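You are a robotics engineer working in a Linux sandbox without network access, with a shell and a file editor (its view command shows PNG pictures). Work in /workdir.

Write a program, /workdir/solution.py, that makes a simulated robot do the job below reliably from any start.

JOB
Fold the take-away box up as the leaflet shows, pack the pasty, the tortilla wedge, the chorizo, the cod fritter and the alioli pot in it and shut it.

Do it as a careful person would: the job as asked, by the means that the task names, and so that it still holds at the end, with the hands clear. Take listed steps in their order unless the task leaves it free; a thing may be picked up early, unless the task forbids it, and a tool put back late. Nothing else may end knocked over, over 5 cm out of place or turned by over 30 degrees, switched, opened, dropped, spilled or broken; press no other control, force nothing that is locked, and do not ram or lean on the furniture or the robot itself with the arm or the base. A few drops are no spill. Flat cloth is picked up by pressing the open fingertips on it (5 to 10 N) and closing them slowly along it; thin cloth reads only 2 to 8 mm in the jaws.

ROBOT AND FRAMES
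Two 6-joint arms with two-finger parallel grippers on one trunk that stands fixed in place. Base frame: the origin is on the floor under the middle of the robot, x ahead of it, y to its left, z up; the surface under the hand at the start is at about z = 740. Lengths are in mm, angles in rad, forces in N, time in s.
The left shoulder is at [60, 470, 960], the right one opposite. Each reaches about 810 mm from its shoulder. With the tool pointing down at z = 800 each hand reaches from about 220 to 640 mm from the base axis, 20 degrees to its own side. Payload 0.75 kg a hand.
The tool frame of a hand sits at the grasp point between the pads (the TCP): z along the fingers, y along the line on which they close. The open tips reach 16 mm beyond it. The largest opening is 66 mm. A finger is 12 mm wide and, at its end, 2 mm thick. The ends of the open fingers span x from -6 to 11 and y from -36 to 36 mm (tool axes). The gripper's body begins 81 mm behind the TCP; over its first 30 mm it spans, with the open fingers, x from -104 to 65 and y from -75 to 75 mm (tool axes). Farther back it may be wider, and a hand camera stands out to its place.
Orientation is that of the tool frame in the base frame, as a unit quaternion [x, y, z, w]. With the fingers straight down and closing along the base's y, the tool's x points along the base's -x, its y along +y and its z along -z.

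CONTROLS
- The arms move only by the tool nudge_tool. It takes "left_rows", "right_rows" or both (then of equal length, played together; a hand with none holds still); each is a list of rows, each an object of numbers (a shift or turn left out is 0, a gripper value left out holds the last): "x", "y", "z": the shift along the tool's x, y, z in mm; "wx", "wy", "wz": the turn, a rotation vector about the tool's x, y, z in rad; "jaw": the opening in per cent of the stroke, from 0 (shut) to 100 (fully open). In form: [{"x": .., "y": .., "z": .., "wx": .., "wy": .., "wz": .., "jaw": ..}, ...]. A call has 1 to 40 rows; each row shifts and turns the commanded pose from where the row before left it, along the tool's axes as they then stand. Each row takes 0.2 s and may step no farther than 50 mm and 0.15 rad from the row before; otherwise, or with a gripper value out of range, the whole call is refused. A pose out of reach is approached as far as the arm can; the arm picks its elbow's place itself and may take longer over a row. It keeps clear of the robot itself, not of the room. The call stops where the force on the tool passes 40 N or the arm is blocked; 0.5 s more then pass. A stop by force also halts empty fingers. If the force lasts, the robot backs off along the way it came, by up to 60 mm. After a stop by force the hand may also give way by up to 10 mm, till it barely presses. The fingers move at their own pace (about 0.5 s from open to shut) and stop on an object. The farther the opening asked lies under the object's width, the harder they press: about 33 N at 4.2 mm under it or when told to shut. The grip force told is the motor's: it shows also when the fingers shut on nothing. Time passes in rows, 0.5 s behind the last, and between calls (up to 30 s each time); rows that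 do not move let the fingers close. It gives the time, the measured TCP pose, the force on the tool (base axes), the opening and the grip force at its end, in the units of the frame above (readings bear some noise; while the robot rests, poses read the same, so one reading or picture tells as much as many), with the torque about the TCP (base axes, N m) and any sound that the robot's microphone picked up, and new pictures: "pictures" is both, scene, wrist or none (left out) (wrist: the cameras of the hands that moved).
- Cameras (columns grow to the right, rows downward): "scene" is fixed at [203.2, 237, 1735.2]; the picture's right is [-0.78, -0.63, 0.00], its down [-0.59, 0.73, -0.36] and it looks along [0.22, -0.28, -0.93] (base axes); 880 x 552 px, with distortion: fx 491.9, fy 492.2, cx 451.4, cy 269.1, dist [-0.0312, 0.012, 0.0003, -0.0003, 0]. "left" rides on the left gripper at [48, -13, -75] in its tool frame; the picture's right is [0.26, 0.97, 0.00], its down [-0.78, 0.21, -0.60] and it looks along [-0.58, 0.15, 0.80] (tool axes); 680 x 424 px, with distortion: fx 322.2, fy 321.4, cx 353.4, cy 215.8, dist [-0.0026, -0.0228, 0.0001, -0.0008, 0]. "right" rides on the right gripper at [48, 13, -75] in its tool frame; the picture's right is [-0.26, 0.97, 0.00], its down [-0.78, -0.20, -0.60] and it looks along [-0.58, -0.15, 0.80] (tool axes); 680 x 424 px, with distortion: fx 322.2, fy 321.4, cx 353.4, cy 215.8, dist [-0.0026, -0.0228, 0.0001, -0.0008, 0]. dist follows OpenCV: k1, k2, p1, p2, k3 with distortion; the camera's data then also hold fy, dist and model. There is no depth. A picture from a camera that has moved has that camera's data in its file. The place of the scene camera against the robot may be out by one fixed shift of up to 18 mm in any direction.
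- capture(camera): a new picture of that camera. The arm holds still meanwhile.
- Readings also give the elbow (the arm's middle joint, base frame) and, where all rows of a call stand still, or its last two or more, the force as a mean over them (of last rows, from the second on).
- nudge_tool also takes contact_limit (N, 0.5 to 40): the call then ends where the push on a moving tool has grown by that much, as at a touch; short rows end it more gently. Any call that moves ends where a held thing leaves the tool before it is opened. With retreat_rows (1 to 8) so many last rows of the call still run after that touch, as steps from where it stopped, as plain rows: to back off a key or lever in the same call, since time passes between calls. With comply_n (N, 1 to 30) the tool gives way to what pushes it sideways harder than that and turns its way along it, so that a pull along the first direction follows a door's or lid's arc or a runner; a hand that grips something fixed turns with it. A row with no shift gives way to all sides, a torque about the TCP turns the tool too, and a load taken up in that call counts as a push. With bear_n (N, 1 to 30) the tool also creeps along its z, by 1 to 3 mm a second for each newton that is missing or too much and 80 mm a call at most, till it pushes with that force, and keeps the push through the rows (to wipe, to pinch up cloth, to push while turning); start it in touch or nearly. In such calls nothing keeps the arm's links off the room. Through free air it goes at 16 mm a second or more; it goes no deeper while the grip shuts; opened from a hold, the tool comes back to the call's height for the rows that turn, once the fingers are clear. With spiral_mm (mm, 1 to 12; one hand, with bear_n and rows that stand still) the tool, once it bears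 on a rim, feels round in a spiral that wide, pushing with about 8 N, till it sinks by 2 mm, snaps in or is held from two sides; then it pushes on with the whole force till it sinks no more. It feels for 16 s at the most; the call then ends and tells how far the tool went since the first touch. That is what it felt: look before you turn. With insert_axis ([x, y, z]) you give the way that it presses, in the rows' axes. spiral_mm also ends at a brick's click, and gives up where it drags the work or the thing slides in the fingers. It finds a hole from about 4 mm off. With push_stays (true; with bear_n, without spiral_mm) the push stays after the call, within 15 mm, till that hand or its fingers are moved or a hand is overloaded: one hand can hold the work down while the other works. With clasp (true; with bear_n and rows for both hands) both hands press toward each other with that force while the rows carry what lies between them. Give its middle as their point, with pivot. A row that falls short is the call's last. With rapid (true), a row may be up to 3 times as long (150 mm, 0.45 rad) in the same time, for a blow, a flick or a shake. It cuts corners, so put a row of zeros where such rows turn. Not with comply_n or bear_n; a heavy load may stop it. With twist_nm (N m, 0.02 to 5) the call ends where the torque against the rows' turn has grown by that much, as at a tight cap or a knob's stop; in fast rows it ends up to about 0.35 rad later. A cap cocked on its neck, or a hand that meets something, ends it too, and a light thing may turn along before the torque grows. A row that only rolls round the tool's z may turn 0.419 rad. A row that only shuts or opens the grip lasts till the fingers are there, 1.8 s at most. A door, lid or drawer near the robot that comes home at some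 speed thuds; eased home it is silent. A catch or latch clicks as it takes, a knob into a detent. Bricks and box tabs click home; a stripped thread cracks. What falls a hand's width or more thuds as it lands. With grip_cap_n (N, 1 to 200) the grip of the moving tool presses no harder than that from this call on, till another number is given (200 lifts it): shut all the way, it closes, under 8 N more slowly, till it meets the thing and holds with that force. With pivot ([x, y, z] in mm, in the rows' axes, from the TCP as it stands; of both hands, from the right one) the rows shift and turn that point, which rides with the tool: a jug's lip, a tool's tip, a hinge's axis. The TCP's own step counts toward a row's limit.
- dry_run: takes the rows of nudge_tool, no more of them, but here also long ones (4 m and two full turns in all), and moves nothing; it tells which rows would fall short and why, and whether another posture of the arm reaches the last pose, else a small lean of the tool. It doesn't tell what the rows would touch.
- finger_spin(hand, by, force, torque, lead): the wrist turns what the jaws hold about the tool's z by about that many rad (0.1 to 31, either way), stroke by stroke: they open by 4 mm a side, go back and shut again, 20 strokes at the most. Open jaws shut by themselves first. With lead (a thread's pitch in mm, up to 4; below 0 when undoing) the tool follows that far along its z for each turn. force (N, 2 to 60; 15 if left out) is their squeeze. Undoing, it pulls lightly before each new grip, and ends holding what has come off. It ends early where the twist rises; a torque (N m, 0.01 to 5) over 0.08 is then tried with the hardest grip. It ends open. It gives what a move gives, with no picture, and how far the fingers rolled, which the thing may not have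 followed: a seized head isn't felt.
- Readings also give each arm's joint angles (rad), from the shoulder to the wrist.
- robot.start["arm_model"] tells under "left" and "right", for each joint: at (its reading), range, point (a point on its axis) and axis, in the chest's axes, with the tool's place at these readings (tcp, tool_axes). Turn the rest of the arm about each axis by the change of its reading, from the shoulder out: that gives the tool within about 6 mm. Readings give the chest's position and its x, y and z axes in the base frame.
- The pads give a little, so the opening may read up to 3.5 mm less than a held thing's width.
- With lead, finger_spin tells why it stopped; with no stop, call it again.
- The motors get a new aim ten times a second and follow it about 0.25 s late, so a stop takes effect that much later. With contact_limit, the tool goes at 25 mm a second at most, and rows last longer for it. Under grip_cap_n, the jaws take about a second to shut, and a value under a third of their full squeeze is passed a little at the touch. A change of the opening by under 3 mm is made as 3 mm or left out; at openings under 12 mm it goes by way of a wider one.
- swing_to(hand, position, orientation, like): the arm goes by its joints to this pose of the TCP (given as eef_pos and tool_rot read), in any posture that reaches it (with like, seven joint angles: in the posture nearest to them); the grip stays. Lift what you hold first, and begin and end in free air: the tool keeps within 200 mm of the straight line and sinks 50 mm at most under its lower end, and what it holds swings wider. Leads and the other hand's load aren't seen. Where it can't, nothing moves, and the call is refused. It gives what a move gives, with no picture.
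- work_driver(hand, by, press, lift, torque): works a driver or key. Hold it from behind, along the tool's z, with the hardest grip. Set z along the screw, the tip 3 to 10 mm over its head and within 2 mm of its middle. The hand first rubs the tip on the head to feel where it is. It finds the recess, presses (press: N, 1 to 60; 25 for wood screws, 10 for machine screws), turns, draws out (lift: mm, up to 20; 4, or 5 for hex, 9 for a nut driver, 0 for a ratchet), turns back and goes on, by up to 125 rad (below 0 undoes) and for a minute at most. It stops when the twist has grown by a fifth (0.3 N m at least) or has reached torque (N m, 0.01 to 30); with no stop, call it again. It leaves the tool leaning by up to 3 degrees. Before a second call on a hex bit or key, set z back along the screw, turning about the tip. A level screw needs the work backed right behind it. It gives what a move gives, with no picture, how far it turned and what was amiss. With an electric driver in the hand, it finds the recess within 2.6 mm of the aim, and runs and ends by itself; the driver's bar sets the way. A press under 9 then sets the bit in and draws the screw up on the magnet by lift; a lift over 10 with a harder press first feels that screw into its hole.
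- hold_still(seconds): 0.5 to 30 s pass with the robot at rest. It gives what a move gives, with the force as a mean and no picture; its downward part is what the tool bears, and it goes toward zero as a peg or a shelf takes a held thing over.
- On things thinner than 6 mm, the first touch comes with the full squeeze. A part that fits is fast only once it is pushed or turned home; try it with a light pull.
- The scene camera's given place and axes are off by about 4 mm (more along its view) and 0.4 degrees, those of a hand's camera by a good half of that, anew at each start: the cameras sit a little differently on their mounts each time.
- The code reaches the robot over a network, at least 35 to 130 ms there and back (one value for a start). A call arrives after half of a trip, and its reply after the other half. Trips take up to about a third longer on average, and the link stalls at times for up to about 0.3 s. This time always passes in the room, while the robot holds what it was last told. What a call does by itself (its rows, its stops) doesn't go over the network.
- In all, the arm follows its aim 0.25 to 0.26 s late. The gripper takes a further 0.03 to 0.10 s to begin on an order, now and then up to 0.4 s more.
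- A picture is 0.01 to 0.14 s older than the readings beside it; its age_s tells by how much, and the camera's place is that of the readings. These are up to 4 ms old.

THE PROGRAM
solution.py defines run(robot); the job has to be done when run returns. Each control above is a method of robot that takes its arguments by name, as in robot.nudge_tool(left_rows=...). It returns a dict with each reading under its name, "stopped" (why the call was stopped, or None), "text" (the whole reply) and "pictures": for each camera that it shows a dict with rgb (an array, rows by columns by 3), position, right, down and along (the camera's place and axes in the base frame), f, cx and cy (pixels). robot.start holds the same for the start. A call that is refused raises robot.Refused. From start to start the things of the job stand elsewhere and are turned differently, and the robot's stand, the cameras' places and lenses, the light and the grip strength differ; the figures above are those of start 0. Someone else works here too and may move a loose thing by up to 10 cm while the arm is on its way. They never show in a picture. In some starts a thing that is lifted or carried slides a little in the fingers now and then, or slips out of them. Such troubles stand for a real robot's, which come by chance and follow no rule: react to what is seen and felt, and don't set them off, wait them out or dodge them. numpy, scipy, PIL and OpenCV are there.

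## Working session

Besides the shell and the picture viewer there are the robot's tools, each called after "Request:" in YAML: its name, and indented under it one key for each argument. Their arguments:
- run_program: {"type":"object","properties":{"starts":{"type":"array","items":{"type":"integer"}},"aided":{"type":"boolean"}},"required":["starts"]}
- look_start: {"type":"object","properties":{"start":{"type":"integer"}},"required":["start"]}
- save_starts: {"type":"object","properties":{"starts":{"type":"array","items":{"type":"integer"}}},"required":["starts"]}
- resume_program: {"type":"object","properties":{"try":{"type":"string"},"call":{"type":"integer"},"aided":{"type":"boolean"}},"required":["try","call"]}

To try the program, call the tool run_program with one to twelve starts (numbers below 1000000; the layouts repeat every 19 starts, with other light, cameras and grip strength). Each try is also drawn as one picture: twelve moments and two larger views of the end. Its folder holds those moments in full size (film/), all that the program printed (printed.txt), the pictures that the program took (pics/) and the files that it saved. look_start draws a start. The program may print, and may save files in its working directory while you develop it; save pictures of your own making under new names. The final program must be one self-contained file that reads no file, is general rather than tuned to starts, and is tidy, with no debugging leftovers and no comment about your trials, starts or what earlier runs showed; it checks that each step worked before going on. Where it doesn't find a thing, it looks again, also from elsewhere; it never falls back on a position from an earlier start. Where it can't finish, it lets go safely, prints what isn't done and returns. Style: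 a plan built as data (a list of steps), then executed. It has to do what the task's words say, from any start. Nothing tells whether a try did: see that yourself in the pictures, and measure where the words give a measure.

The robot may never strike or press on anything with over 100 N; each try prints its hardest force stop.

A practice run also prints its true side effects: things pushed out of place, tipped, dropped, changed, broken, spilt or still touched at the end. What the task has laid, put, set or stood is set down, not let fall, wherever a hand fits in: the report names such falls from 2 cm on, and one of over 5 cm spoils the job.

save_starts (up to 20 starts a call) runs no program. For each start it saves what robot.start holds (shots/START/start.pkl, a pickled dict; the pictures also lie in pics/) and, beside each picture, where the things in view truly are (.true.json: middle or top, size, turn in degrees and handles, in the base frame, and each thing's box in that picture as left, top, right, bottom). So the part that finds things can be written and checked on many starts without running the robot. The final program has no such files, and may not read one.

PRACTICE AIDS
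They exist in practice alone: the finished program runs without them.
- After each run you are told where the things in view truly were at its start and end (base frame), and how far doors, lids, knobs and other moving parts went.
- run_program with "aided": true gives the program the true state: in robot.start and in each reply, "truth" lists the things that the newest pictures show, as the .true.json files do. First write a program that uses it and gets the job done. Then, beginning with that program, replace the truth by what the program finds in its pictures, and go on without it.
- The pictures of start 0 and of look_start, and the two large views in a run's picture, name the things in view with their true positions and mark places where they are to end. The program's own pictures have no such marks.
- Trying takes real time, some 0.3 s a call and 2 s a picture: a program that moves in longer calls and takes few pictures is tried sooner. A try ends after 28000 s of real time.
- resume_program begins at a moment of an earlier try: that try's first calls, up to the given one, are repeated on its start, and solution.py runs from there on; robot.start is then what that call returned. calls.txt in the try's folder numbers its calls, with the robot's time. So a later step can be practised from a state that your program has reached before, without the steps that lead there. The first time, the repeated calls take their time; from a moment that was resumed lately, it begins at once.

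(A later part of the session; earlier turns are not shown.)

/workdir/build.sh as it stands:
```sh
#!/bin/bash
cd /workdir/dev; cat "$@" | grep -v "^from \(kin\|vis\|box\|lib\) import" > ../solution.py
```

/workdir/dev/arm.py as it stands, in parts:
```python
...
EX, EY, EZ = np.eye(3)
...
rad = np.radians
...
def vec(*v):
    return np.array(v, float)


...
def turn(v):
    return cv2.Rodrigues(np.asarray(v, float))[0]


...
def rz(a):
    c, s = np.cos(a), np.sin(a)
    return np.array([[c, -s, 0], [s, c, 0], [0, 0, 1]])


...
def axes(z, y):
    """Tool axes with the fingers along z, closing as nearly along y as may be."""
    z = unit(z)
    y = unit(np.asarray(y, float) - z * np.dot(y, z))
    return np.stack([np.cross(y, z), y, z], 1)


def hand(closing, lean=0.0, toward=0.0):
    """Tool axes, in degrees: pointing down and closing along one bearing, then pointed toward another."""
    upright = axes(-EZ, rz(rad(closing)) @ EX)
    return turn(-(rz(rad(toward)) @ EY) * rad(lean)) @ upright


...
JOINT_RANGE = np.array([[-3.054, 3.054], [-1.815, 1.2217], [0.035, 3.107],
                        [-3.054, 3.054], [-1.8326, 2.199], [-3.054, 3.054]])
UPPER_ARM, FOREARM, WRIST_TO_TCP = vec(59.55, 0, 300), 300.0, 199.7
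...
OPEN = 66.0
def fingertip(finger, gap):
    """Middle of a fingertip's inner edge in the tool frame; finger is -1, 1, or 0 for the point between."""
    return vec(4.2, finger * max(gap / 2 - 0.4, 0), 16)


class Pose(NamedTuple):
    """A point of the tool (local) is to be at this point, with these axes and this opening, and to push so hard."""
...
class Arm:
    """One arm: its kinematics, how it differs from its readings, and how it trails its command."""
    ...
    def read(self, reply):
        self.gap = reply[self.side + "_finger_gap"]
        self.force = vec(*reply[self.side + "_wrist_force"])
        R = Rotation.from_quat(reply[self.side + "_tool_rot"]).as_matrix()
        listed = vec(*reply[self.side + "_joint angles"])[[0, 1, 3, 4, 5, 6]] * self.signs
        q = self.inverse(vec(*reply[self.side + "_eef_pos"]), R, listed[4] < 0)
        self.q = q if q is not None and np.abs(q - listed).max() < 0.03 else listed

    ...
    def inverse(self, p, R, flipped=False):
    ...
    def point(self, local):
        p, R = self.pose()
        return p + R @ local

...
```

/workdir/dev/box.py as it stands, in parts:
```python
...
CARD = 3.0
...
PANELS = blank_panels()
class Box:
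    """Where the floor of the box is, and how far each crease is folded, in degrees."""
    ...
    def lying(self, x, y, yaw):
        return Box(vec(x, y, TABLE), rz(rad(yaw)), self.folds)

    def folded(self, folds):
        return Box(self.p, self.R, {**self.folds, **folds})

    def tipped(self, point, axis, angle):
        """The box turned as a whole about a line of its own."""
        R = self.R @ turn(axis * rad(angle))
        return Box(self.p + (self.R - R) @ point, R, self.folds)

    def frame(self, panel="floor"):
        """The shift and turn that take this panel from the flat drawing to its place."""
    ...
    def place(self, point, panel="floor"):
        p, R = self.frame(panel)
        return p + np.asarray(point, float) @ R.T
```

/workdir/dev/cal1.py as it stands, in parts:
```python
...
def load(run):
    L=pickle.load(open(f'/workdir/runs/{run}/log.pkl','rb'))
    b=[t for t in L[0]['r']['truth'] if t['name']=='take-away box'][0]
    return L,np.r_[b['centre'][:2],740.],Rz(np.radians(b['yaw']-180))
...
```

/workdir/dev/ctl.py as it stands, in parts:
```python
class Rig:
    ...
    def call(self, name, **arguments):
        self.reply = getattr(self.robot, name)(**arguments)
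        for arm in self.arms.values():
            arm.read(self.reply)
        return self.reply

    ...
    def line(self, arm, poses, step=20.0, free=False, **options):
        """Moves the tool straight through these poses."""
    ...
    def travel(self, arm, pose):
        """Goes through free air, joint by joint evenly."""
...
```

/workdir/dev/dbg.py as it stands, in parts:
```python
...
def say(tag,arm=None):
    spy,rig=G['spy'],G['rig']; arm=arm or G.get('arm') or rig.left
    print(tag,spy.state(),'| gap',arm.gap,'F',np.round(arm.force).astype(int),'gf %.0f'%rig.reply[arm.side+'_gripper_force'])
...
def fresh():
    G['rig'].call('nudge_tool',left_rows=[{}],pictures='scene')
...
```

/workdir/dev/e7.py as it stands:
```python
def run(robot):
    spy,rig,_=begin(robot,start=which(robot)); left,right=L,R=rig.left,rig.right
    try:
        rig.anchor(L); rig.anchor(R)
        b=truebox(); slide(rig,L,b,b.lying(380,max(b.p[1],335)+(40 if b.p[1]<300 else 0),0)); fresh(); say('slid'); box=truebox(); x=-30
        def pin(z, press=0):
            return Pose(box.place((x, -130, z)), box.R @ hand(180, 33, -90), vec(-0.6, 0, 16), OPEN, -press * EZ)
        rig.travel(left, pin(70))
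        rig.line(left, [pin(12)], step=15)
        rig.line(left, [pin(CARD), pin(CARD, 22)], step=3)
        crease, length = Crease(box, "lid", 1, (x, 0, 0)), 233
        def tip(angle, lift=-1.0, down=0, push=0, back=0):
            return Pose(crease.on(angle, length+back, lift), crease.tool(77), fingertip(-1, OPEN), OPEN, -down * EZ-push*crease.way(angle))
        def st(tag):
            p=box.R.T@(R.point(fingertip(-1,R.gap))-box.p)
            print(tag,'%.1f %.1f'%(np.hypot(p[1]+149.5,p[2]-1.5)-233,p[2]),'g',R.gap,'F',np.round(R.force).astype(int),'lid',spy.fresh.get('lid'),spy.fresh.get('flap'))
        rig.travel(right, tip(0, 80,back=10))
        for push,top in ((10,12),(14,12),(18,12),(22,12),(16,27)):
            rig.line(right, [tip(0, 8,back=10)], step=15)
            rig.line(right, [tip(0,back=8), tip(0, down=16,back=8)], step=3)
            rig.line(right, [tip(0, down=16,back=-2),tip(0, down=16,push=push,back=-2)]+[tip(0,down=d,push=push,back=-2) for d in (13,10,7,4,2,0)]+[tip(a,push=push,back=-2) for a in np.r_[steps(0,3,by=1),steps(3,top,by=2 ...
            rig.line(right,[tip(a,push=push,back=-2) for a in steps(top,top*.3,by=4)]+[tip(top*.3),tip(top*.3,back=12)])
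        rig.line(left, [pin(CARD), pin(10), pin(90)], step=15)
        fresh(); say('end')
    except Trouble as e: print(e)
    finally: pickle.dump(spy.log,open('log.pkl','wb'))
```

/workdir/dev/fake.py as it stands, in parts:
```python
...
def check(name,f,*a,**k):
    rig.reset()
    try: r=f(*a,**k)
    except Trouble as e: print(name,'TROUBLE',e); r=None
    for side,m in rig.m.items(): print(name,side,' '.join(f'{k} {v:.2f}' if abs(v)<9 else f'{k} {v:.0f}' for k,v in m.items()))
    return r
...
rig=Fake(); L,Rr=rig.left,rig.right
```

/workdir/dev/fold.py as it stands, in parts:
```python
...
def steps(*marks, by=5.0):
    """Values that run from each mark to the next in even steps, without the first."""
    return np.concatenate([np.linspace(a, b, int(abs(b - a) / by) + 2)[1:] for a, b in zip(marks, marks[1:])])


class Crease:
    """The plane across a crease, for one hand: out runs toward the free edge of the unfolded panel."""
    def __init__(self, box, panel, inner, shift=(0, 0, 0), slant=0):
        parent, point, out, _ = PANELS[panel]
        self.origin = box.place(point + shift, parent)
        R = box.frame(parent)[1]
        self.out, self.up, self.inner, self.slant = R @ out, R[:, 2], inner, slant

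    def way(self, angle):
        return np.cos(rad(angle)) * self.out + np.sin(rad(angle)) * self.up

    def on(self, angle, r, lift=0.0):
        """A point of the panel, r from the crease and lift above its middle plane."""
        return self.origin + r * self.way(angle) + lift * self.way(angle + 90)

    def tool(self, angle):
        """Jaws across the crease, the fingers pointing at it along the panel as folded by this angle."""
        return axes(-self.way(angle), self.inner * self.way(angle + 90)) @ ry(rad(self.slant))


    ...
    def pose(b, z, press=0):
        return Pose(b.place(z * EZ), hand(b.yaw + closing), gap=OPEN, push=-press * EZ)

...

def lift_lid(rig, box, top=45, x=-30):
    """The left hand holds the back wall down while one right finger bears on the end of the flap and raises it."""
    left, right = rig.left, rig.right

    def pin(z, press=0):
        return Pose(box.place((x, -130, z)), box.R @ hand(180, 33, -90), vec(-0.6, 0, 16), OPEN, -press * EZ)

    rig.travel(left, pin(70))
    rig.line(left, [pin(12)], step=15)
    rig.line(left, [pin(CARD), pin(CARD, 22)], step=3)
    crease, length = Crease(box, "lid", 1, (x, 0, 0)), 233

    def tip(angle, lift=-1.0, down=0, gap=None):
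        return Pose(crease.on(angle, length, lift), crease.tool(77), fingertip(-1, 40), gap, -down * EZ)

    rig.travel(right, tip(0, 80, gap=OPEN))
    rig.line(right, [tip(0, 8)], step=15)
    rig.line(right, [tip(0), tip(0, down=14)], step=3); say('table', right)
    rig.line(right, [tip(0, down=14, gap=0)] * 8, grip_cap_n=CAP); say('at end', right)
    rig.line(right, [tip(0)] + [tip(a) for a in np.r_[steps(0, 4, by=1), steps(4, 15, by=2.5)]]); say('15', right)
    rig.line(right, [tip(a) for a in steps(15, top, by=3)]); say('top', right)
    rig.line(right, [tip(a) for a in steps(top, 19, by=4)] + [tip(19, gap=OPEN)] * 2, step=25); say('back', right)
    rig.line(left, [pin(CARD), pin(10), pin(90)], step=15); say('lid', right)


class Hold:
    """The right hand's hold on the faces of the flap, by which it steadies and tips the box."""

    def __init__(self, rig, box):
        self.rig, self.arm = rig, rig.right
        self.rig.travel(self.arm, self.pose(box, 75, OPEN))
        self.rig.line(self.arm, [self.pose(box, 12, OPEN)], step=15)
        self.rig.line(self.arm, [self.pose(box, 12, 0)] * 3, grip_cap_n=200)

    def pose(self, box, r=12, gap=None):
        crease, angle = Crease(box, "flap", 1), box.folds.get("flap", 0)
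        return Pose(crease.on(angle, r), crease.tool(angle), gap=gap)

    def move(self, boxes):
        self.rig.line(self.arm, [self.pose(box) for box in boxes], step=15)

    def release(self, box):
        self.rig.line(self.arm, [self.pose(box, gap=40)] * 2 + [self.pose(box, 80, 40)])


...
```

Request:
run_program:
  starts: [0,13,16]
  aided: true

```text
start 0: the program ran to its end; ended at 87 s after 35 calls; force stops 0; side effects: none; picture: runs/037_start0/film.png
truly, at the start (base frame, mm): take-away box middle [458.0, 229.0, 741.0], turned 180.0 degrees; pasty middle [328.0, -305.0, 754.0], turned -86.0 degrees; take-away box inside top [458.0, 227.0, 743.0], turned 180.0 degrees; tortilla wedge middle [390.0, -305.0, 757.0], turned -90.0 degrees; chorizo middle [452.0, -305.0, 756.0], turned -96.0 degrees; cod fritter middle [510.0, -305.0, 758.0], turned -82.0 degrees; alioli pot middle [572.0, -305.0, 759.0], turned -90.0 degrees; black order tray middle [450.0, -305.0, 746.0], turned -90.0 degrees; take-away box right back ear middle [338.0, 104.0, 741.0], turned to 0.0 degrees (shut 90.0, open 0.0); take-away box right lid wing middle [347.0, -20.0, 741.0], turned to 0.0 degrees (shut 90.0, open 0.0); take-away box lid flap middle [458.0, -133.0, 741.0], turned to 0.0 degrees (shut 90.0, open 0.0); take-away box back wall middle [458.0, 103.0, 741.0], turned to -0.0 degrees (shut 90.0, open 0.0); take-away box lid middle [458.0, -17.0, 741.0], turned to 0.0 degrees (shut 90.0, open 0.0); take-away box right side middle [338.0, 229.0, 741.0], turned to 0.0 degrees (shut 90.0, open 0.0); take-away box left lid wing middle [569.0, -21.0, 741.0], turned to 0.0 degrees (shut 90.0, open 0.0); take-away box left back ear middle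 [578.0, 104.0, 741.0], turned to 0.0 degrees (shut 90.0, open 0.0)
truly, at the end (base frame, mm): take-away box middle [409.0, 334.0, 742.0], turned -176.0 degrees; pasty middle [328.0, -305.0, 754.0], turned -86.0 degrees; tortilla wedge middle [390.0, -305.0, 757.0], turned -90.0 degrees; chorizo middle [452.0, -305.0, 756.0], turned -96.0 degrees; cod fritter middle [510.0, -305.0, 758.0], turned -82.0 degrees; alioli pot middle [572.0, -305.0, 759.0], turned -90.0 degrees; take-away box lid flap middle [436.0, -26.0, 761.0], turned to 1.4 degrees (shut 90.0, open 0.0); take-away box back wall middle [419.0, 209.0, 742.0], turned to -0.0 degrees (shut 90.0, open 0.0); take-away box lid middle [428.0, 89.0, 750.0], turned to 5.2 degrees (shut 90.0, open 0.0); take-away box right back ear middle [299.0, 201.0, 742.0], turned to 0.0 degrees (shut 90.0, open 0.0); take-away box right lid wing middle [317.0, 78.0, 751.0], turned to 0.0 degrees (shut 90.0, open 0.0); take-away box left back ear middle [539.0, 218.0, 742.0], turned to 0.0 degrees (shut 90.0, open 0.0); take-away box right side middle [289.0, 325.0, 742.0], turned to 0.0 degrees (shut 90.0, open 0.0); take-away box left lid wing middle [539.0, 94.0, 751.0], turned to 0.0 degrees (shut 90.0, open 0.0); take-away box left side middle [530.0, 343.0, 742.0], turned to 0.0 degrees (shut 90.0, open 0.0); take-away box front wall middle [400.0, 460.0, 742.0], turned to 0.0 degrees (shut 90.0, open 0.0)
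truly, parts that move: take-away box right back ear turns from 90 (shut) to 0 (open) degrees: 0 at the start, 0 to 0 on the way, 0 at the end; take-away box right lid wing turns from 90 (shut) to 0 (open) degrees: 0 at the start, 0 to 0 on the way, 0 at the end; take-away box lid flap turns from 90 (shut) to 0 (open) degrees: 0 at the start, 0 to 2.4 on the way, 1.4 at the end; take-away box back wall turns from 90 (shut) to 0 (open) degrees: -0 at the start, -0.1 to -0 on the way, -0 at the end; take-away box lid turns from 90 (shut) to 0 (open) degrees: 0 at the start, 0 to 25.2 on the way, 5.2 at the end; take-away box right side turns from 90 (shut) to 0 (open) degrees: 0 at the start, 0 to 0 on the way, 0 at the end; take-away box left lid wing turns from 90 (shut) to 0 (open) degrees: 0 at the start, 0 to 0 on the way, 0 at the end; take-away box left back ear turns from 90 (shut) to 0 (open) degrees: 0 at the start, 0 to 0 on the way, 0 at the end
slid #8 box [408, 331, 742] y-176 t0  | gap 66.1 F [-1  0 -6] gf 0
10 -1.6 48.5 g 66.1 F [ 0 -7 -5] lid 11.2 1.1
14 -2.7 48.6 g 66.1 F [ 1 -6 -5] lid 11.5 0.8
18 -3.5 48.0 g 66.1 F [ 2 -9 -5] lid 11.4 0.3
22 -4.8 50.8 g 66.1 F [  3 -10  -5] lid 11.7 1.8
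16 -4.1 103.0 g 66.1 F [ -8 -19   2] lid 25.2 2.4
end #35 box [409, 334, 742] y-176 t0 lid=5 | gap 66.1 F [ 0  0 -6] gf 0

start 13: the program ran to its end; ended at 75 s after 31 calls; force stops 0; side effects: tapas box back is still touched; picture: runs/037_start13/film.png
truly, at the start (base frame, mm): take-away box middle [492.0, 364.0, 741.0], turned -175.0 degrees; pasty middle [328.0, -155.0, 754.0], turned -86.0 degrees; take-away box inside top [492.0, 362.0, 743.0], turned -175.0 degrees; tortilla wedge middle [390.0, -155.0, 757.0], turned -90.0 degrees; chorizo middle [452.0, -155.0, 756.0], turned -96.0 degrees; cod fritter middle [510.0, -155.0, 758.0], turned -82.0 degrees; alioli pot middle [572.0, -155.0, 759.0], turned -90.0 degrees; take-away box right lid wing middle [402.0, 106.0, 741.0], turned to 0.0 degrees (shut 90.0, open 0.0); take-away box right back ear middle [382.0, 229.0, 741.0], turned to 0.0 degrees (shut 90.0, open 0.0); take-away box lid middle [512.0, 118.0, 741.0], turned to 0.0 degrees (shut 90.0, open 0.0); take-away box back wall middle [502.0, 238.0, 741.0], turned to -0.0 degrees (shut 90.0, open 0.0); black order tray middle [450.0, -155.0, 746.0], turned -90.0 degrees; take-away box right side middle [371.0, 354.0, 741.0], turned to 0.0 degrees (shut 90.0, open 0.0); take-away box lid flap middle [522.0, 3.0, 741.0], turned to 0.0 degrees (shut 90.0, open 0.0); take-away box left lid wing middle [623.0, 124.0, 741.0], turned to 0.0 degrees (shut 90.0, open 0.0); take-away box left back ear middle [622.0, 249.0, 741.0], turned to 0.0 degrees (shut 90.0, open 0.0)
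truly, at the end (base frame, mm): take-away box middle [402.0, 372.0, 741.0], turned -168.0 degrees; pasty middle [328.0, -155.0, 754.0], turned -86.0 degrees; take-away box inside top [402.0, 371.0, 743.0], turned -168.0 degrees; tortilla wedge middle [390.0, -155.0, 757.0], turned -90.0 degrees; chorizo middle [452.0, -155.0, 756.0], turned -96.0 degrees; cod fritter middle [510.0, -155.0, 758.0], turned -82.0 degrees; alioli pot middle [572.0, -155.0, 759.0], turned -90.0 degrees; take-away box back wall middle [427.0, 249.0, 741.0], turned to -0.0 degrees (shut 90.0, open 0.0); take-away box lid flap middle [475.0, 18.0, 742.0], turned to 0.9 degrees (shut 90.0, open 0.0); take-away box right back ear middle [309.0, 226.0, 742.0], turned to 0.0 degrees (shut 90.0, open 0.0); take-away box lid middle [452.0, 131.0, 742.0], turned to 0.1 degrees (shut 90.0, open 0.0); take-away box right lid wing middle [344.0, 106.0, 742.0], turned to 0.0 degrees (shut 90.0, open 0.0); take-away box right side middle [284.0, 348.0, 742.0], turned to 0.0 degrees (shut 90.0, open 0.0); take-away box left back ear middle [545.0, 274.0, 742.0], turned to 0.0 degrees (shut 90.0, open 0.0); black order tray middle [450.0, -155.0, 746.0], turned -90.0 degrees; take-away box left lid wing middle [561.0, 150.0, 742.0], turned to 0.0 degrees (shut 90.0, open 0.0)
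truly, parts that move: take-away box right lid wing turns from 90 (shut) to 0 (open) degrees: 0 at the start, 0 to 0 on the way, 0 at the end; take-away box right back ear turns from 90 (shut) to 0 (open) degrees: 0 at the start, 0 to 0 on the way, 0 at the end; take-away box lid turns from 90 (shut) to 0 (open) degrees: 0 at the start, 0 to 12.7 on the way, 0.1 at the end; take-away box back wall turns from 90 (shut) to 0 (open) degrees: -0 at the start, -0.1 to -0 on the way, -0 at the end; take-away box right side turns from 90 (shut) to 0 (open) degrees: 0 at the start, 0 to 0 on the way, 0 at the end; take-away box lid flap turns from 90 (shut) to 0 (open) degrees: 0 at the start, 0 to 1.5 on the way, 0.9 at the end; take-away box left lid wing turns from 90 (shut) to 0 (open) degrees: 0 at the start, 0 to 0 on the way, 0 at the end; take-away box left back ear turns from 90 (shut) to 0 (open) degrees: 0 at the start, 0 to 0 on the way, 0 at the end
slid #8 box [402, 368, 742] y-170 t0  | gap 65.9 F [ 1  0 -6] gf 0
10 -0.4 53.9 g 65.9 F [-2 -8 -3] lid 12.7 1.5
14 -1.8 50.8 g 65.9 F [ 5 -5 -5] lid 12.3 1.0
18 -2.6 49.3 g 65.9 F [ 4 -9 -3] lid 12.0 0.4
22 -4.3 49.5 g 65.9 F [ 5 -8 -4] lid 11.9 0.6
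the right hand can't reach [435.   8. 837.]

start 16: the program ran to its end; ended at 87 s after 34 calls; force stops 0; side effects: none; picture: runs/037_start16/film.png
truly, at the start (base frame, mm): take-away box middle [419.0, 214.0, 741.0], turned 169.0 degrees; pasty middle [278.0, -305.0, 754.0], turned -86.0 degrees; take-away box inside top [419.0, 212.0, 743.0], turned 169.0 degrees; tortilla wedge middle [340.0, -305.0, 757.0], turned -90.0 degrees; chorizo middle [402.0, -305.0, 756.0], turned -96.0 degrees; cod fritter middle [460.0, -305.0, 758.0], turned -82.0 degrees; alioli pot middle [522.0, -305.0, 759.0], turned -90.0 degrees; black order tray middle [400.0, -305.0, 746.0], turned -90.0 degrees; take-away box back wall middle [396.0, 90.0, 741.0], turned to -0.0 degrees (shut 90.0, open 0.0); take-away box lid middle [374.0, -29.0, 741.0], turned to 0.0 degrees (shut 90.0, open 0.0); take-away box right back ear middle [278.0, 113.0, 741.0], turned to 0.0 degrees (shut 90.0, open 0.0); take-away box right lid wing middle [265.0, -11.0, 741.0], turned to 0.0 degrees (shut 90.0, open 0.0); take-away box left back ear middle [515.0, 68.0, 741.0], turned to 0.0 degrees (shut 90.0, open 0.0); take-away box left lid wing middle [483.0, -52.0, 741.0], turned to 0.0 degrees (shut 90.0, open 0.0); take-away box lid flap middle [353.0, -143.0, 741.0], turned to 0.0 degrees (shut 90.0, open 0.0); take-away box right side middle [301.0, 236.0, 741.0], turned to 0.0 degrees (shut 90.0, open 0.0)
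truly, at the end (base frame, mm): take-away box middle [390.0, 341.0, 742.0], turned 173.0 degrees; take-away box inside top [389.0, 340.0, 743.0], turned 173.0 degrees; tortilla wedge middle [340.0, -305.0, 757.0], turned -90.0 degrees; chorizo middle [402.0, -305.0, 756.0], turned -96.0 degrees; cod fritter middle [460.0, -305.0, 758.0], turned -82.0 degrees; alioli pot middle [522.0, -305.0, 759.0], turned -90.0 degrees; take-away box lid flap middle [347.0, -18.0, 742.0], turned to 1.0 degrees (shut 90.0, open 0.0); take-away box back wall middle [375.0, 216.0, 742.0], turned to -0.0 degrees (shut 90.0, open 0.0); take-away box right back ear middle [255.0, 231.0, 742.0], turned to 0.0 degrees (shut 90.0, open 0.0); take-away box lid middle [361.0, 97.0, 741.0], turned to 0.0 degrees (shut 90.0, open 0.0); take-away box right lid wing middle [250.0, 107.0, 742.0], turned to 0.0 degrees (shut 90.0, open 0.0); take-away box left back ear middle [494.0, 203.0, 742.0], turned to 0.0 degrees (shut 90.0, open 0.0); take-away box right side middle [270.0, 356.0, 742.0], turned to 0.0 degrees (shut 90.0, open 0.0); take-away box left lid wing middle [470.0, 80.0, 742.0], turned to 0.0 degrees (shut 90.0, open 0.0); take-away box left side middle [509.0, 327.0, 742.0], turned to 0.0 degrees (shut 90.0, open 0.0); take-away box front wall middle [405.0, 466.0, 742.0], turned to 0.0 degrees (shut 90.0, open 0.0)
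truly, parts that move: take-away box back wall turns from 90 (shut) to 0 (open) degrees: -0 at the start, -0.1 to -0 on the way, -0 at the end; take-away box lid turns from 90 (shut) to 0 (open) degrees: 0 at the start, 0 to 11.4 on the way, 0 at the end; take-away box right back ear turns from 90 (shut) to 0 (open) degrees: 0 at the start, 0 to 0 on the way, 0 at the end; take-away box right lid wing turns from 90 (shut) to 0 (open) degrees: 0 at the start, 0 to 0 on the way, 0 at the end; take-away box left back ear turns from 90 (shut) to 0 (open) degrees: 0 at the start, 0 to 0 on the way, 0 at the end; take-away box left lid wing turns from 90 (shut) to 0 (open) degrees: 0 at the start, 0 to 0 on the way, 0 at the end; take-away box lid flap turns from 90 (shut) to 0 (open) degrees: 0 at the start, 0 to 1.6 on the way, 1 at the end; take-away box right side turns from 90 (shut) to 0 (open) degrees: 0 at the start, 0 to 0 on the way, 0 at the end
slid #8 box [388, 339, 742] y173 t0  | gap 66.0 F [ 0  0 -6] gf 0
10 -1.7 48.0 g 66.0 F [-1 -5 -5] lid 11.1 1.5
14 -3.1 49.0 g 66.0 F [-1 -8 -4] lid 11.4 1.6
18 -3.9 47.5 g 66.0 F [ -2 -10  -4] lid 11.1 1.3
22 -5.2 48.3 g 66.0 F [ -1 -12  -5] lid 11.4 1.2
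16 -12.1 103.7 g 66.0 F [ -7 -10   0] lid 0.3 1.0
end #34 box [390, 341, 742] y173 t0  | gap 66.0 F [ 0 -1 -6] gf 0
```

```bash
cd /workdir/dev; python3 - <<'E'
s=open('e7.py').read()
a=s.index('        for push,top'); b=s.index('    except Trouble')
s=s[:a]+'''        def st(tag):
            p=box.R.T@(R.point(fingertip(-1,R.gap))-box.p); l,f=spy.fresh.get('lid',0),spy.fresh.get('flap',0)
            print(tag,'r %.1f off %.1f'%(np.hypot(p[1]+149.5,p[2]-1.5)-233,(np.arctan2(p[2]-1.5,-p[1]-149.5)-rad(l))*233-40*rad(f)),'F',np.round(R.force).astype(int),l,f,np.round((R.q-R.aim)*1000).astype(int))
        for push,top in ((16,27),):
            rig.line(right, [tip(0, 8,back=10)], step=15)
            rig.line(right, [tip(0,back=8), tip(0, down=16,back=8)], step=3)
            rig.line(right, [tip(0, down=16,back=-2),tip(0, down=16,push=push,back=-2)]+[tip(0,down=d,push=push,back=-2) for d in (13,10,7,4,2,0)],step=12); st('0')
            for a in steps(0,top,by=2.5):
                rig.line(right,[tip(a,push=push,back=-2)]); st(f'{a:.0f}')
                if 8<a<10: rig.call('hold_still',seconds=5); st('wait')
'''+s[b:]
open('e8.py','w').write(s)
E
../build.sh arm.py ctl.py box.py fold.py dbg.py e8.py
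```

```text
(no output)
```

Request:
run_program:
  starts: [16]
  aided: true

```text
start 16: the program ran to its end; ended at 57 s after 27 calls; force stops 0; side effects: tapas box back is still touched; tapas box flap is still touched; picture: runs/038_start16/film.png
truly, at the start (base frame, mm): take-away box middle [419.0, 214.0, 741.0], turned 169.0 degrees; pasty middle [278.0, -305.0, 754.0], turned -86.0 degrees; take-away box inside top [419.0, 212.0, 743.0], turned 169.0 degrees; tortilla wedge middle [340.0, -305.0, 757.0], turned -90.0 degrees; chorizo middle [402.0, -305.0, 756.0], turned -96.0 degrees; cod fritter middle [460.0, -305.0, 758.0], turned -82.0 degrees; alioli pot middle [522.0, -305.0, 759.0], turned -90.0 degrees; black order tray middle [400.0, -305.0, 746.0], turned -90.0 degrees; take-away box back wall middle [396.0, 90.0, 741.0], turned to -0.0 degrees (shut 90.0, open 0.0); take-away box lid middle [374.0, -29.0, 741.0], turned to 0.0 degrees (shut 90.0, open 0.0); take-away box right back ear middle [278.0, 113.0, 741.0], turned to 0.0 degrees (shut 90.0, open 0.0); take-away box right lid wing middle [265.0, -11.0, 741.0], turned to 0.0 degrees (shut 90.0, open 0.0); take-away box left back ear middle [515.0, 68.0, 741.0], turned to 0.0 degrees (shut 90.0, open 0.0); take-away box left lid wing middle [483.0, -52.0, 741.0], turned to 0.0 degrees (shut 90.0, open 0.0); take-away box lid flap middle [353.0, -143.0, 741.0], turned to 0.0 degrees (shut 90.0, open 0.0); take-away box right side middle [301.0, 236.0, 741.0], turned to 0.0 degrees (shut 90.0, open 0.0)
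truly, at the end (base frame, mm): take-away box middle [387.0, 341.0, 741.0], turned 172.0 degrees; take-away box inside top [387.0, 339.0, 743.0], turned 172.0 degrees; tortilla wedge middle [340.0, -305.0, 757.0], turned -90.0 degrees; chorizo middle [402.0, -305.0, 756.0], turned -96.0 degrees; cod fritter middle [460.0, -305.0, 758.0], turned -82.0 degrees; alioli pot middle [522.0, -305.0, 759.0], turned -90.0 degrees; take-away box back wall middle [370.0, 216.0, 741.0], turned to -0.1 degrees (shut 90.0, open 0.0); take-away box lid flap middle [340.0, 2.0, 832.0], turned to 3.3 degrees (shut 90.0, open 0.0); take-away box right back ear middle [251.0, 234.0, 742.0], turned to 0.0 degrees (shut 90.0, open 0.0); take-away box lid middle [354.0, 106.0, 782.0], turned to 25.1 degrees (shut 90.0, open 0.0); take-away box right lid wing middle [244.0, 118.0, 784.0], turned to 0.0 degrees (shut 90.0, open 0.0); take-away box left back ear middle [489.0, 200.0, 742.0], turned to 0.0 degrees (shut 90.0, open 0.0); take-away box right side middle [268.0, 358.0, 742.0], turned to 0.0 degrees (shut 90.0, open 0.0); take-away box left lid wing middle [464.0, 88.0, 784.0], turned to 0.0 degrees (shut 90.0, open 0.0); take-away box left side middle [507.0, 324.0, 742.0], turned to 0.0 degrees (shut 90.0, open 0.0); take-away box front wall middle [405.0, 465.0, 742.0], turned to 0.0 degrees (shut 90.0, open 0.0)
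truly, parts that move: take-away box back wall turns from 90 (shut) to 0 (open) degrees: -0 at the start, -0.1 to -0 on the way, -0.1 at the end; take-away box lid turns from 90 (shut) to 0 (open) degrees: 0 at the start, 0 to 25.1 on the way, 25.1 at the end; take-away box right back ear turns from 90 (shut) to 0 (open) degrees: 0 at the start, 0 to 0 on the way, 0 at the end; take-away box right lid wing turns from 90 (shut) to 0 (open) degrees: 0 at the start, 0 to 0 on the way, 0 at the end; take-away box left back ear turns from 90 (shut) to 0 (open) degrees: 0 at the start, 0 to 0 on the way, 0 at the end; take-away box left lid wing turns from 90 (shut) to 0 (open) degrees: 0 at the start, 0 to 0 on the way, 0 at the end; take-away box lid flap turns from 90 (shut) to 0 (open) degrees: 0 at the start, 0 to 3.3 on the way, 3.3 at the end; take-away box right side turns from 90 (shut) to 0 (open) degrees: 0 at the start, 0 to 0 on the way, 0 at the end
slid #8 box [387, 340, 742] y172 t0  | gap 66.0 F [-1  1 -5] gf 0
0 r -2.2 off 0.9 F [ -4 -16  -3] 0.3 -0.0 [-4 -7  2  6  1 -1]
2 r -2.6 off 0.9 F [ -1 -10  -7] 1.9 -0.0 [-5  4 -7  9  4 -7]
5 r -2.5 off 0.6 F [-1 -9 -7] 4.3 -0.0 [-5  2 -1  9 -5 -3]
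7 r -2.3 off 0.9 F [ 0 -7 -5] 7.2 0.4 [-5 -5  4  8 -7 -2]
10 r -2.4 off 0.8 F [ 0 -8 -6] 9.5 1.2 [-2 -3  1 -1 -5  7]
wait r -2.8 off 1.2 F [ 1 -8 -4] 10.1 1.8 [-2 -7 -3 -1  2  8]
12 r -2.8 off 1.2 F [ 0 -7 -5] 11.7 1.9 [-2 -3  2  0 -7  7]
15 r -2.5 off 1.5 F [ 0 -6 -5] 13.9 2.6 [-4 -1  0  5 -5 -1]
17 r -2.7 off 1.7 F [ 1 -7 -5] 16.2 3.1 [ -4  -3   4   7 -11  -1]
20 r -2.5 off 1.4 F [ 0 -6 -4] 18.5 3.2 [-4 -1  4  8 -9 -5]
22 r -2.6 off 2.0 F [ 0 -7 -3] 20.8 3.2 [-4  0  1  5 -7  0]
25 r -2.5 off 1.8 F [ 0 -8 -3] 22.9 3.3 [-4  1  5  4 -9 -2]
27 r -2.6 off 1.7 F [ -6 -19   3] 25.1 3.3 [ -4   2   7   2 -10   2]
```

```bash
cd /workdir/dev
python3 - <<'E'
s=open('fold.py').read()
a=s.index('def lift_lid'); b=s.index('class Hold')
s=s[:a]+'''def lift_lid(rig, box, top=93, x=-40):
    """The left hand holds the back wall down while one right finger bears on the end of the flap and raises it."""
    left, right = rig.left, rig.right

    def pin(z, press=0):
        return Pose(box.place((x, -130, z)), box.R @ hand(180, 33, -90), vec(-0.6, 0, 16), OPEN, -press * EZ)

    rig.travel(left, pin(70))
    rig.line(left, [pin(12)], step=15)
    rig.line(left, [pin(CARD), pin(CARD, 22)], step=3)
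    crease, length = Crease(box, "lid", 1, (x, 0, 0)), 233

    def tip(angle, back=-2, lift=-1.0, down=0, push=0, tool=None):
        return Pose(crease.on(angle, length + back, lift), crease.tool(tool or 77 - angle / 3), fingertip(-1, OPEN), OPEN,
                    -down * EZ - push * crease.way(angle))

    rig.travel(right, tip(0, 10, 80))
    rig.line(right, [tip(0, 10, 8)], step=15)
    rig.line(right, [tip(0, 8), tip(0, 8, down=16)], step=3)
    rig.line(right, [tip(0, down=16)] + [tip(0, down=d, push=19) for d in (16, 13, 10, 7, 4, 2, 0)]
             + [tip(a, push=19) for a in np.r_[steps(0, 3, by=1), steps(3, 29, by=2.5)]], step=12); say('raised', right)
    rig.line(right, [tip(a, push=19) for a in steps(29, 9, by=4)] + [tip(9), tip(9, 14), tip(0, 14, 4, tool=55)]); say('back', right)
    rig.line(right, [tip(0, -6, 4, tool=55)] + [tip(a, -6 - a * 0.45, tool=55) for a in steps(0, 43, by=4)]); say('hooked', right)
    hold = Hold(rig)
    rig.line(right, [hold.pose(box.folded({"lid": 50}), gap=g) for g in (OPEN, 0, 0, 0)], grip_cap_n=200); say('held', right)
    hold.move([box.folded({"lid": a, "flap": -FLAP(a)}) for a in steps(50, top)]); say('top', right)
    hold.move([box.folded({"lid": a, "flap": -FLAP(a)}) for a in steps(top, 44)]); say('rest', right)
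    rig.line(left, [pin(CARD), pin(10), pin(90)], step=15); say('lid', right)
    return hold

def FLAP(a): return max(a-50,0)*0.25

'''+s[b:]
a=s.index('    def __init__(self, rig, box):\n        self.rig, self.arm'); b=s.index('    def pose(self, box, r=12')
s=s[:a]+'''    def __init__(self, rig):
        self.rig, self.arm = rig, rig.right

    def take(self, box):
        self.rig.travel(self.arm, self.pose(box, 75, OPEN))
        self.rig.line(self.arm, [self.pose(box, 12, OPEN)], step=15)
        self.rig.line(self.arm, [self.pose(box, 12, 0)] * 3, grip_cap_n=200)

'''+s[b:]
s=s.replace('''crease, angle = Crease(box, "flap", 1), box.folds.get("flap", 0)''','''crease, angle = Crease(box, "flap", 1, (-40, 0, 0)), box.folds.get("flap", 0)''')
open('fold.py','w').write(s)
E
../build.sh arm.py ctl.py box.py fold.py; cat > f1.py <<'E'
from fake import *
for p in ((458,229,0),(492,364,5),(419,214,-11),(539,260,0),(400,335,0),(400,280,0)):
  for top in (70,93):
    print(p,top); check('lid',lift_lid,rig,Box(None,None).lying(*p),top)
E
python3 f1.py | grep -v 'lid left'; python3 - <<'E'
import json
for s in range(19):
    T={t['name']:t for t in json.load(open(f'/workdir/shots/{s}/pics/000_scene.true.json'))['things']}
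    b=T['take-away box']; print(s,b['centre'][:2],b['yaw'],T.get('black order tray',{}).get('centre'),end=' | ')
E
```

```text
(458, 229, 0) 70
lid right jump 0.21 table 61 stand 187 reach 557 q4 0.62 lim 0.51 xmax 494
(458, 229, 0) 93
lid TROUBLE the right hand can't reach [418.  54. 945.]
lid right jump 0.21 table 61 stand 181 reach 485 q4 0.62 lim 0.51 xmax 494
(492, 364, 5) 70
lid TROUBLE the right hand can't reach [486. -30. 822.]
(492, 364, 5) 93
lid TROUBLE the right hand can't reach [486. -30. 822.]
(419, 214, -11) 70
lid right jump 0.48 table 61 stand 61 reach 497 q4 0.31 lim 0.70 xmax 442
(419, 214, -11) 93
lid TROUBLE the right hand can't reach [350.  67. 946.]
lid right jump 0.48 table 61 stand 61 reach 406 q4 0.31 lim 0.70 xmax 381
(539, 260, 0) 70
lid TROUBLE the right hand can't reach [499.  26. 928.]
lid right jump 0.16 table 61 stand 117 reach 566 q4 0.48 lim 0.25 xmax 575
(539, 260, 0) 93
lid TROUBLE the right hand can't reach [499.  21. 926.]
lid right jump 0.16 table 61 stand 266 reach 566 q4 0.79 lim 0.25 xmax 575
(400, 335, 0) 70
lid right jump 0.39 table 61 stand 129 reach 604 q4 0.50 lim 0.21 xmax 519
(400, 335, 0) 93
lid TROUBLE the right hand can't reach [360. 127. 938.]
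lid right jump 0.27 table 61 stand 121 reach 521 q4 0.50 lim 0.41 xmax 436
(400, 280, 0) 70
lid right jump 0.28 table 61 stand 129 reach 560 q4 0.50 lim 0.53 xmax 436
(400, 280, 0) 93
lid TROUBLE the right hand can't reach [360.  89. 942.]
lid right jump 0.28 table 61 stand 121 reach 479 q4 0.50 lim 0.53 xmax 436
0 [458.0, 229.0] 180.0 [450.0, -305.0, 746.0] | 1 [506.0, 265.0] 179.0 [500.0, -255.0, 746.0] | 2 [539.0, 314.0] 167.0 [500.0, -205.0, 746.0] | 3 [505.0, 277.0] 177.0 [500.0, -255.0, 746.0] | 4 [473.0, 336.0] 178.0 [450.0, -205.0, 746.0] | 5 [429.0, 267.0] -179.0 [400.0, -255.0, 746.0] | 6 [506.0, 285.0] 178.0 [500.0, -255.0, 746.0] | 7 [505.0, 225.0] 166.0 [450.0, -305.0, 746.0] | 8 [466.0, 279.0] -174.0 [400.0, -255.0, 746.0] | 9 [500.0, 295.0] 180.0 [500.0, -205.0, 746.0] | 10 [499.0, 334.0] 171.0 [450.0, -205.0, 746.0] | 11 [477.0, 214.0] 169.0 [450.0, -305.0, 746.0] | 12 [494.0, 290.0] 179.0 [450.0, -255.0, 746.0] | 13 [492.0, 364.0] -175.0 [450.0, -155.0, 746.0] | 14 [438.0, 315.0] 177.0 [400.0, -205.0, 746.0] | 15 [536.0, 232.0] 171.0 [500.0, -305.0, 746.0] | 16 [419.0, 214.0] 169.0 [400.0, -305.0, 746.0] | 17 [506.0, 209.0] -179.0 [450.0, -305.0, 746.0] | 18 [491.0, 247.0] -178.0 [450.0, -255.0, 746.0] | 
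```

```bash
cd /workdir/dev
cat > srch.py <<'E'
exec(open('/workdir/dev/arm.py').read()); exec(open('/workdir/dev/box.py').read())
import pickle,itertools
start=pickle.load(open('/workdir/shots/0/start.pkl','rb'))
A={s:Arm(s,start) for s in ('left','right')}
def cloud(gap):
    P=[]
    for L in (30,50,70,90):
        for s in (1,-1):
            for x in (-.6-.354*min(L,50),8.9+.21*min(L,50)): P+= [(x,s*(gap/2+2.9+.4*L),16-L),(x,s*gap/2,16-L)]
    P+=[(x,y,z) for x,y in ((-25,75),(-25,-75),(25,75),(25,-75),(0,75),(0,-75),(-104,25),(-104,-25),(65,30),(65,-30),(-65,25),(-65,-25),(0,0)) for z in (-81,-111)]
    P+=[(48+a,b,-62) for a in (-15,15) for b in (-32,32)]
    P+=[(x,y,z) for x in (-35,35) for y in (-35,35) for z in (-150,-200,-230)]
    return np.array(P,float)
def grip(box,panel,xy,bearing,inner,skew=0):
    p,R=box.frame(panel); d=rz(rad(bearing))@EX
    parent,point,out,_=PANELS[panel]
    return p+R@vec(*xy,1.5), R@turn(np.cross(out,EZ)*rad(skew))@axes(d,inner*EZ)
def panel_clear(box,B,skip=()):
    m=1e9
    for n,(_,_,_,o) in PANELS.items():
        if n in skip: continue
        p,R=box.frame(n); l=(B-p)@R; lo,hi=o.min(0),o.max(0)
        d=np.linalg.norm(np.c_[np.maximum(np.maximum(lo-l[:,:2],l[:,:2]-hi),0),l[:,2]-1.5],axis=1).min(); m=min(m,d)
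    return m
def score(side,path,leaf=595):
    a=A[side]; m=dict(reach=1e9,q4lo=9,lim=9,jump=0,table=1e9,stand=1e9,leaf=1e9); last=None
    for (pt,R),gap in path:
        p=pt-R@fingertip(0,0); q=a.inverse(p,R)
        if q is None: return -99,m
        B=p+cloud(gap)@R.T
        m['reach']=min(m['reach'],585-np.linalg.norm(p-R[:,2]*WRIST_TO_TCP-a.shoulder)); m['q4lo']=min(m['q4lo'],q[4])
        m['lim']=min(m['lim'],np.minimum(q-JOINT_RANGE[:,0],JOINT_RANGE[:,1]-q).min())
        if last is not None: m['jump']=max(m['jump'],np.abs(q-last).max())
        last=q
        m['table']=min(m['table'],B[:,2].min()-740); m['stand']=min(m['stand'],np.maximum(B[:,0]-170,B[:,2]-833).min()); m['leaf']=min(m['leaf'],leaf-(B[:,0]-.36*(B[:,2]-740)).max())
    s=min(m['reach']/30,(m['q4lo']-.3)/.2,(m['lim']-.04)/.15,(.9-m['jump'])/.3,m['table']/25,m['stand']/25,m['leaf']/25)
    return s,m
def fmt(m): return ' '.join(f'{k} {v:.2f}' if abs(v)<5 else f'{k} {v:.0f}' for k,v in m.items())
def down(x,y,yaw,pitch,folds={}):
    return Box(None,None,{**folds,'lid':pitch}).lying(x,y,yaw).tipped(vec(0,-149.5,0),EX,pitch)
E
cat > s1.py <<'E'
from srch import *
for panel,sg in (('near side',-1),('far side',1)):
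  res=[]
  for x,y,Y,sl,inner,skew in itertools.product((350,380,410),(300,),(0,50,80),(0,15,30,45,60),(1,-1),(0,20)):
    bearing=(0-sl) if sg<0 else 180+sl
    b=down(x,y,0,27); xy=(sg*(144.5-22*np.cos(rad(sl))-6),Y)
    p,R=grip(b,panel,xy,bearing,inner,skew)
    path=[((p-R[:,2]*50,R),50)]+[(grip(b.folded({panel:a}),panel,xy,bearing,inner),3) for a in np.linspace(skew,140,12)]
    s,m=score('left',path); res.append((s,(x,y,Y,sl,inner,skew),m))
  res.sort(key=lambda r:-r[0])
  for x in (350,380,410):
    for sk in (0,20):
      for r in [r for r in res if r[1][0]==x and r[1][5]==sk][:2]: print(panel,'%.2f'%r[0],r[1],fmt(r[2]))
E
python3 s1.py
```

```text
near side -0.56 (350, 300, 80, 60, -1, 0) reach 284 q4lo 0.72 lim 0.01 jump 0.62 table 72 stand -14 leaf 266
near side -0.91 (350, 300, 50, 60, -1, 0) reach 286 q4lo 0.55 lim -0.02 jump 0.75 table 58 stand -23 leaf 261
near side -0.16 (350, 300, 80, 60, -1, 20) reach 284 q4lo 0.72 lim 0.02 jump 0.65 table 104 stand 11 leaf 266
near side -0.43 (350, 300, 50, 60, -1, 20) reach 286 q4lo 0.55 lim -0.02 jump 0.91 table 90 stand -1.68 leaf 261
near side -0.05 (380, 300, 80, 60, -1, 0) reach 254 q4lo 0.70 lim 0.10 jump 0.54 table 72 stand -1.22 leaf 236
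near side -0.36 (380, 300, 50, 60, -1, 0) reach 256 q4lo 0.57 lim 0.08 jump 0.58 table 58 stand -9 leaf 231
near side 0.45 (380, 300, 80, 60, -1, 20) reach 254 q4lo 0.70 lim 0.11 jump 0.54 table 104 stand 13 leaf 236
near side -0.03 (380, 300, 50, 60, -1, 20) reach 256 q4lo 0.57 lim 0.05 jump 0.63 table 90 stand -0.76 leaf 231
near side 0.42 (410, 300, 80, 60, -1, 0) reach 224 q4lo 0.69 lim 0.19 jump 0.51 table 72 stand 11 leaf 206
near side 0.24 (410, 300, 50, 60, -1, 0) reach 226 q4lo 0.59 lim 0.15 jump 0.56 table 58 stand 6 leaf 201
near side 1.02 (410, 300, 80, 60, -1, 20) reach 224 q4lo 0.69 lim 0.19 jump 0.44 table 104 stand 26 leaf 206
near side 0.62 (410, 300, 50, 60, -1, 20) reach 226 q4lo 0.59 lim 0.14 jump 0.48 table 90 stand 16 leaf 201
far side 0.36 (350, 300, 80, 60, 1, 0) reach 31 q4lo 0.71 lim 0.22 jump 0.47 table 72 stand 142 leaf 9
far side 0.16 (350, 300, 50, 60, 1, 0) reach 34 q4lo 0.65 lim 0.23 jump 0.50 table 58 stand 142 leaf 4.07
far side 1.09 (350, 300, 80, 60, 1, 20) reach 41 q4lo 0.71 lim 0.33 jump 0.40 table 104 stand 142 leaf 27
far side 0.90 (350, 300, 50, 60, 1, 20) reach 44 q4lo 0.65 lim 0.34 jump 0.43 table 90 stand 142 leaf 22
far side -0.84 (380, 300, 80, 60, 1, 0) reach 1.05 q4lo 0.72 lim 0.10 jump 0.46 table 72 stand 161 leaf -21
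far side -1.04 (380, 300, 50, 60, 1, 0) reach 4.25 q4lo 0.66 lim 0.09 jump 0.49 table 58 stand 157 leaf -26
far side -0.11 (380, 300, 80, 60, 1, 20) reach 11 q4lo 0.72 lim 0.22 jump 0.40 table 104 stand 161 leaf -2.63
far side -0.30 (380, 300, 50, 60, 1, 20) reach 14 q4lo 0.66 lim 0.21 jump 0.42 table 90 stand 157 leaf -8
far side -99.00 (410, 300, 0, 0, 1, 0) reach 1000000000 q4lo 9 lim 9 jump 0.00 table 1000000000 stand 1000000000 leaf 1000000000
far side -99.00 (410, 300, 0, 0, -1, 0) reach 1000000000 q4lo 9 lim 9 jump 0.00 table 1000000000 stand 1000000000 leaf 1000000000
far side -1.31 (410, 300, 80, 60, 1, 20) reach -19 q4lo 0.73 lim -0.02 jump 0.48 table 104 stand 182 leaf -33
far side -1.50 (410, 300, 50, 60, 1, 20) reach -16 q4lo 0.67 lim 0.00 jump 0.41 table 90 stand 176 leaf -38
```

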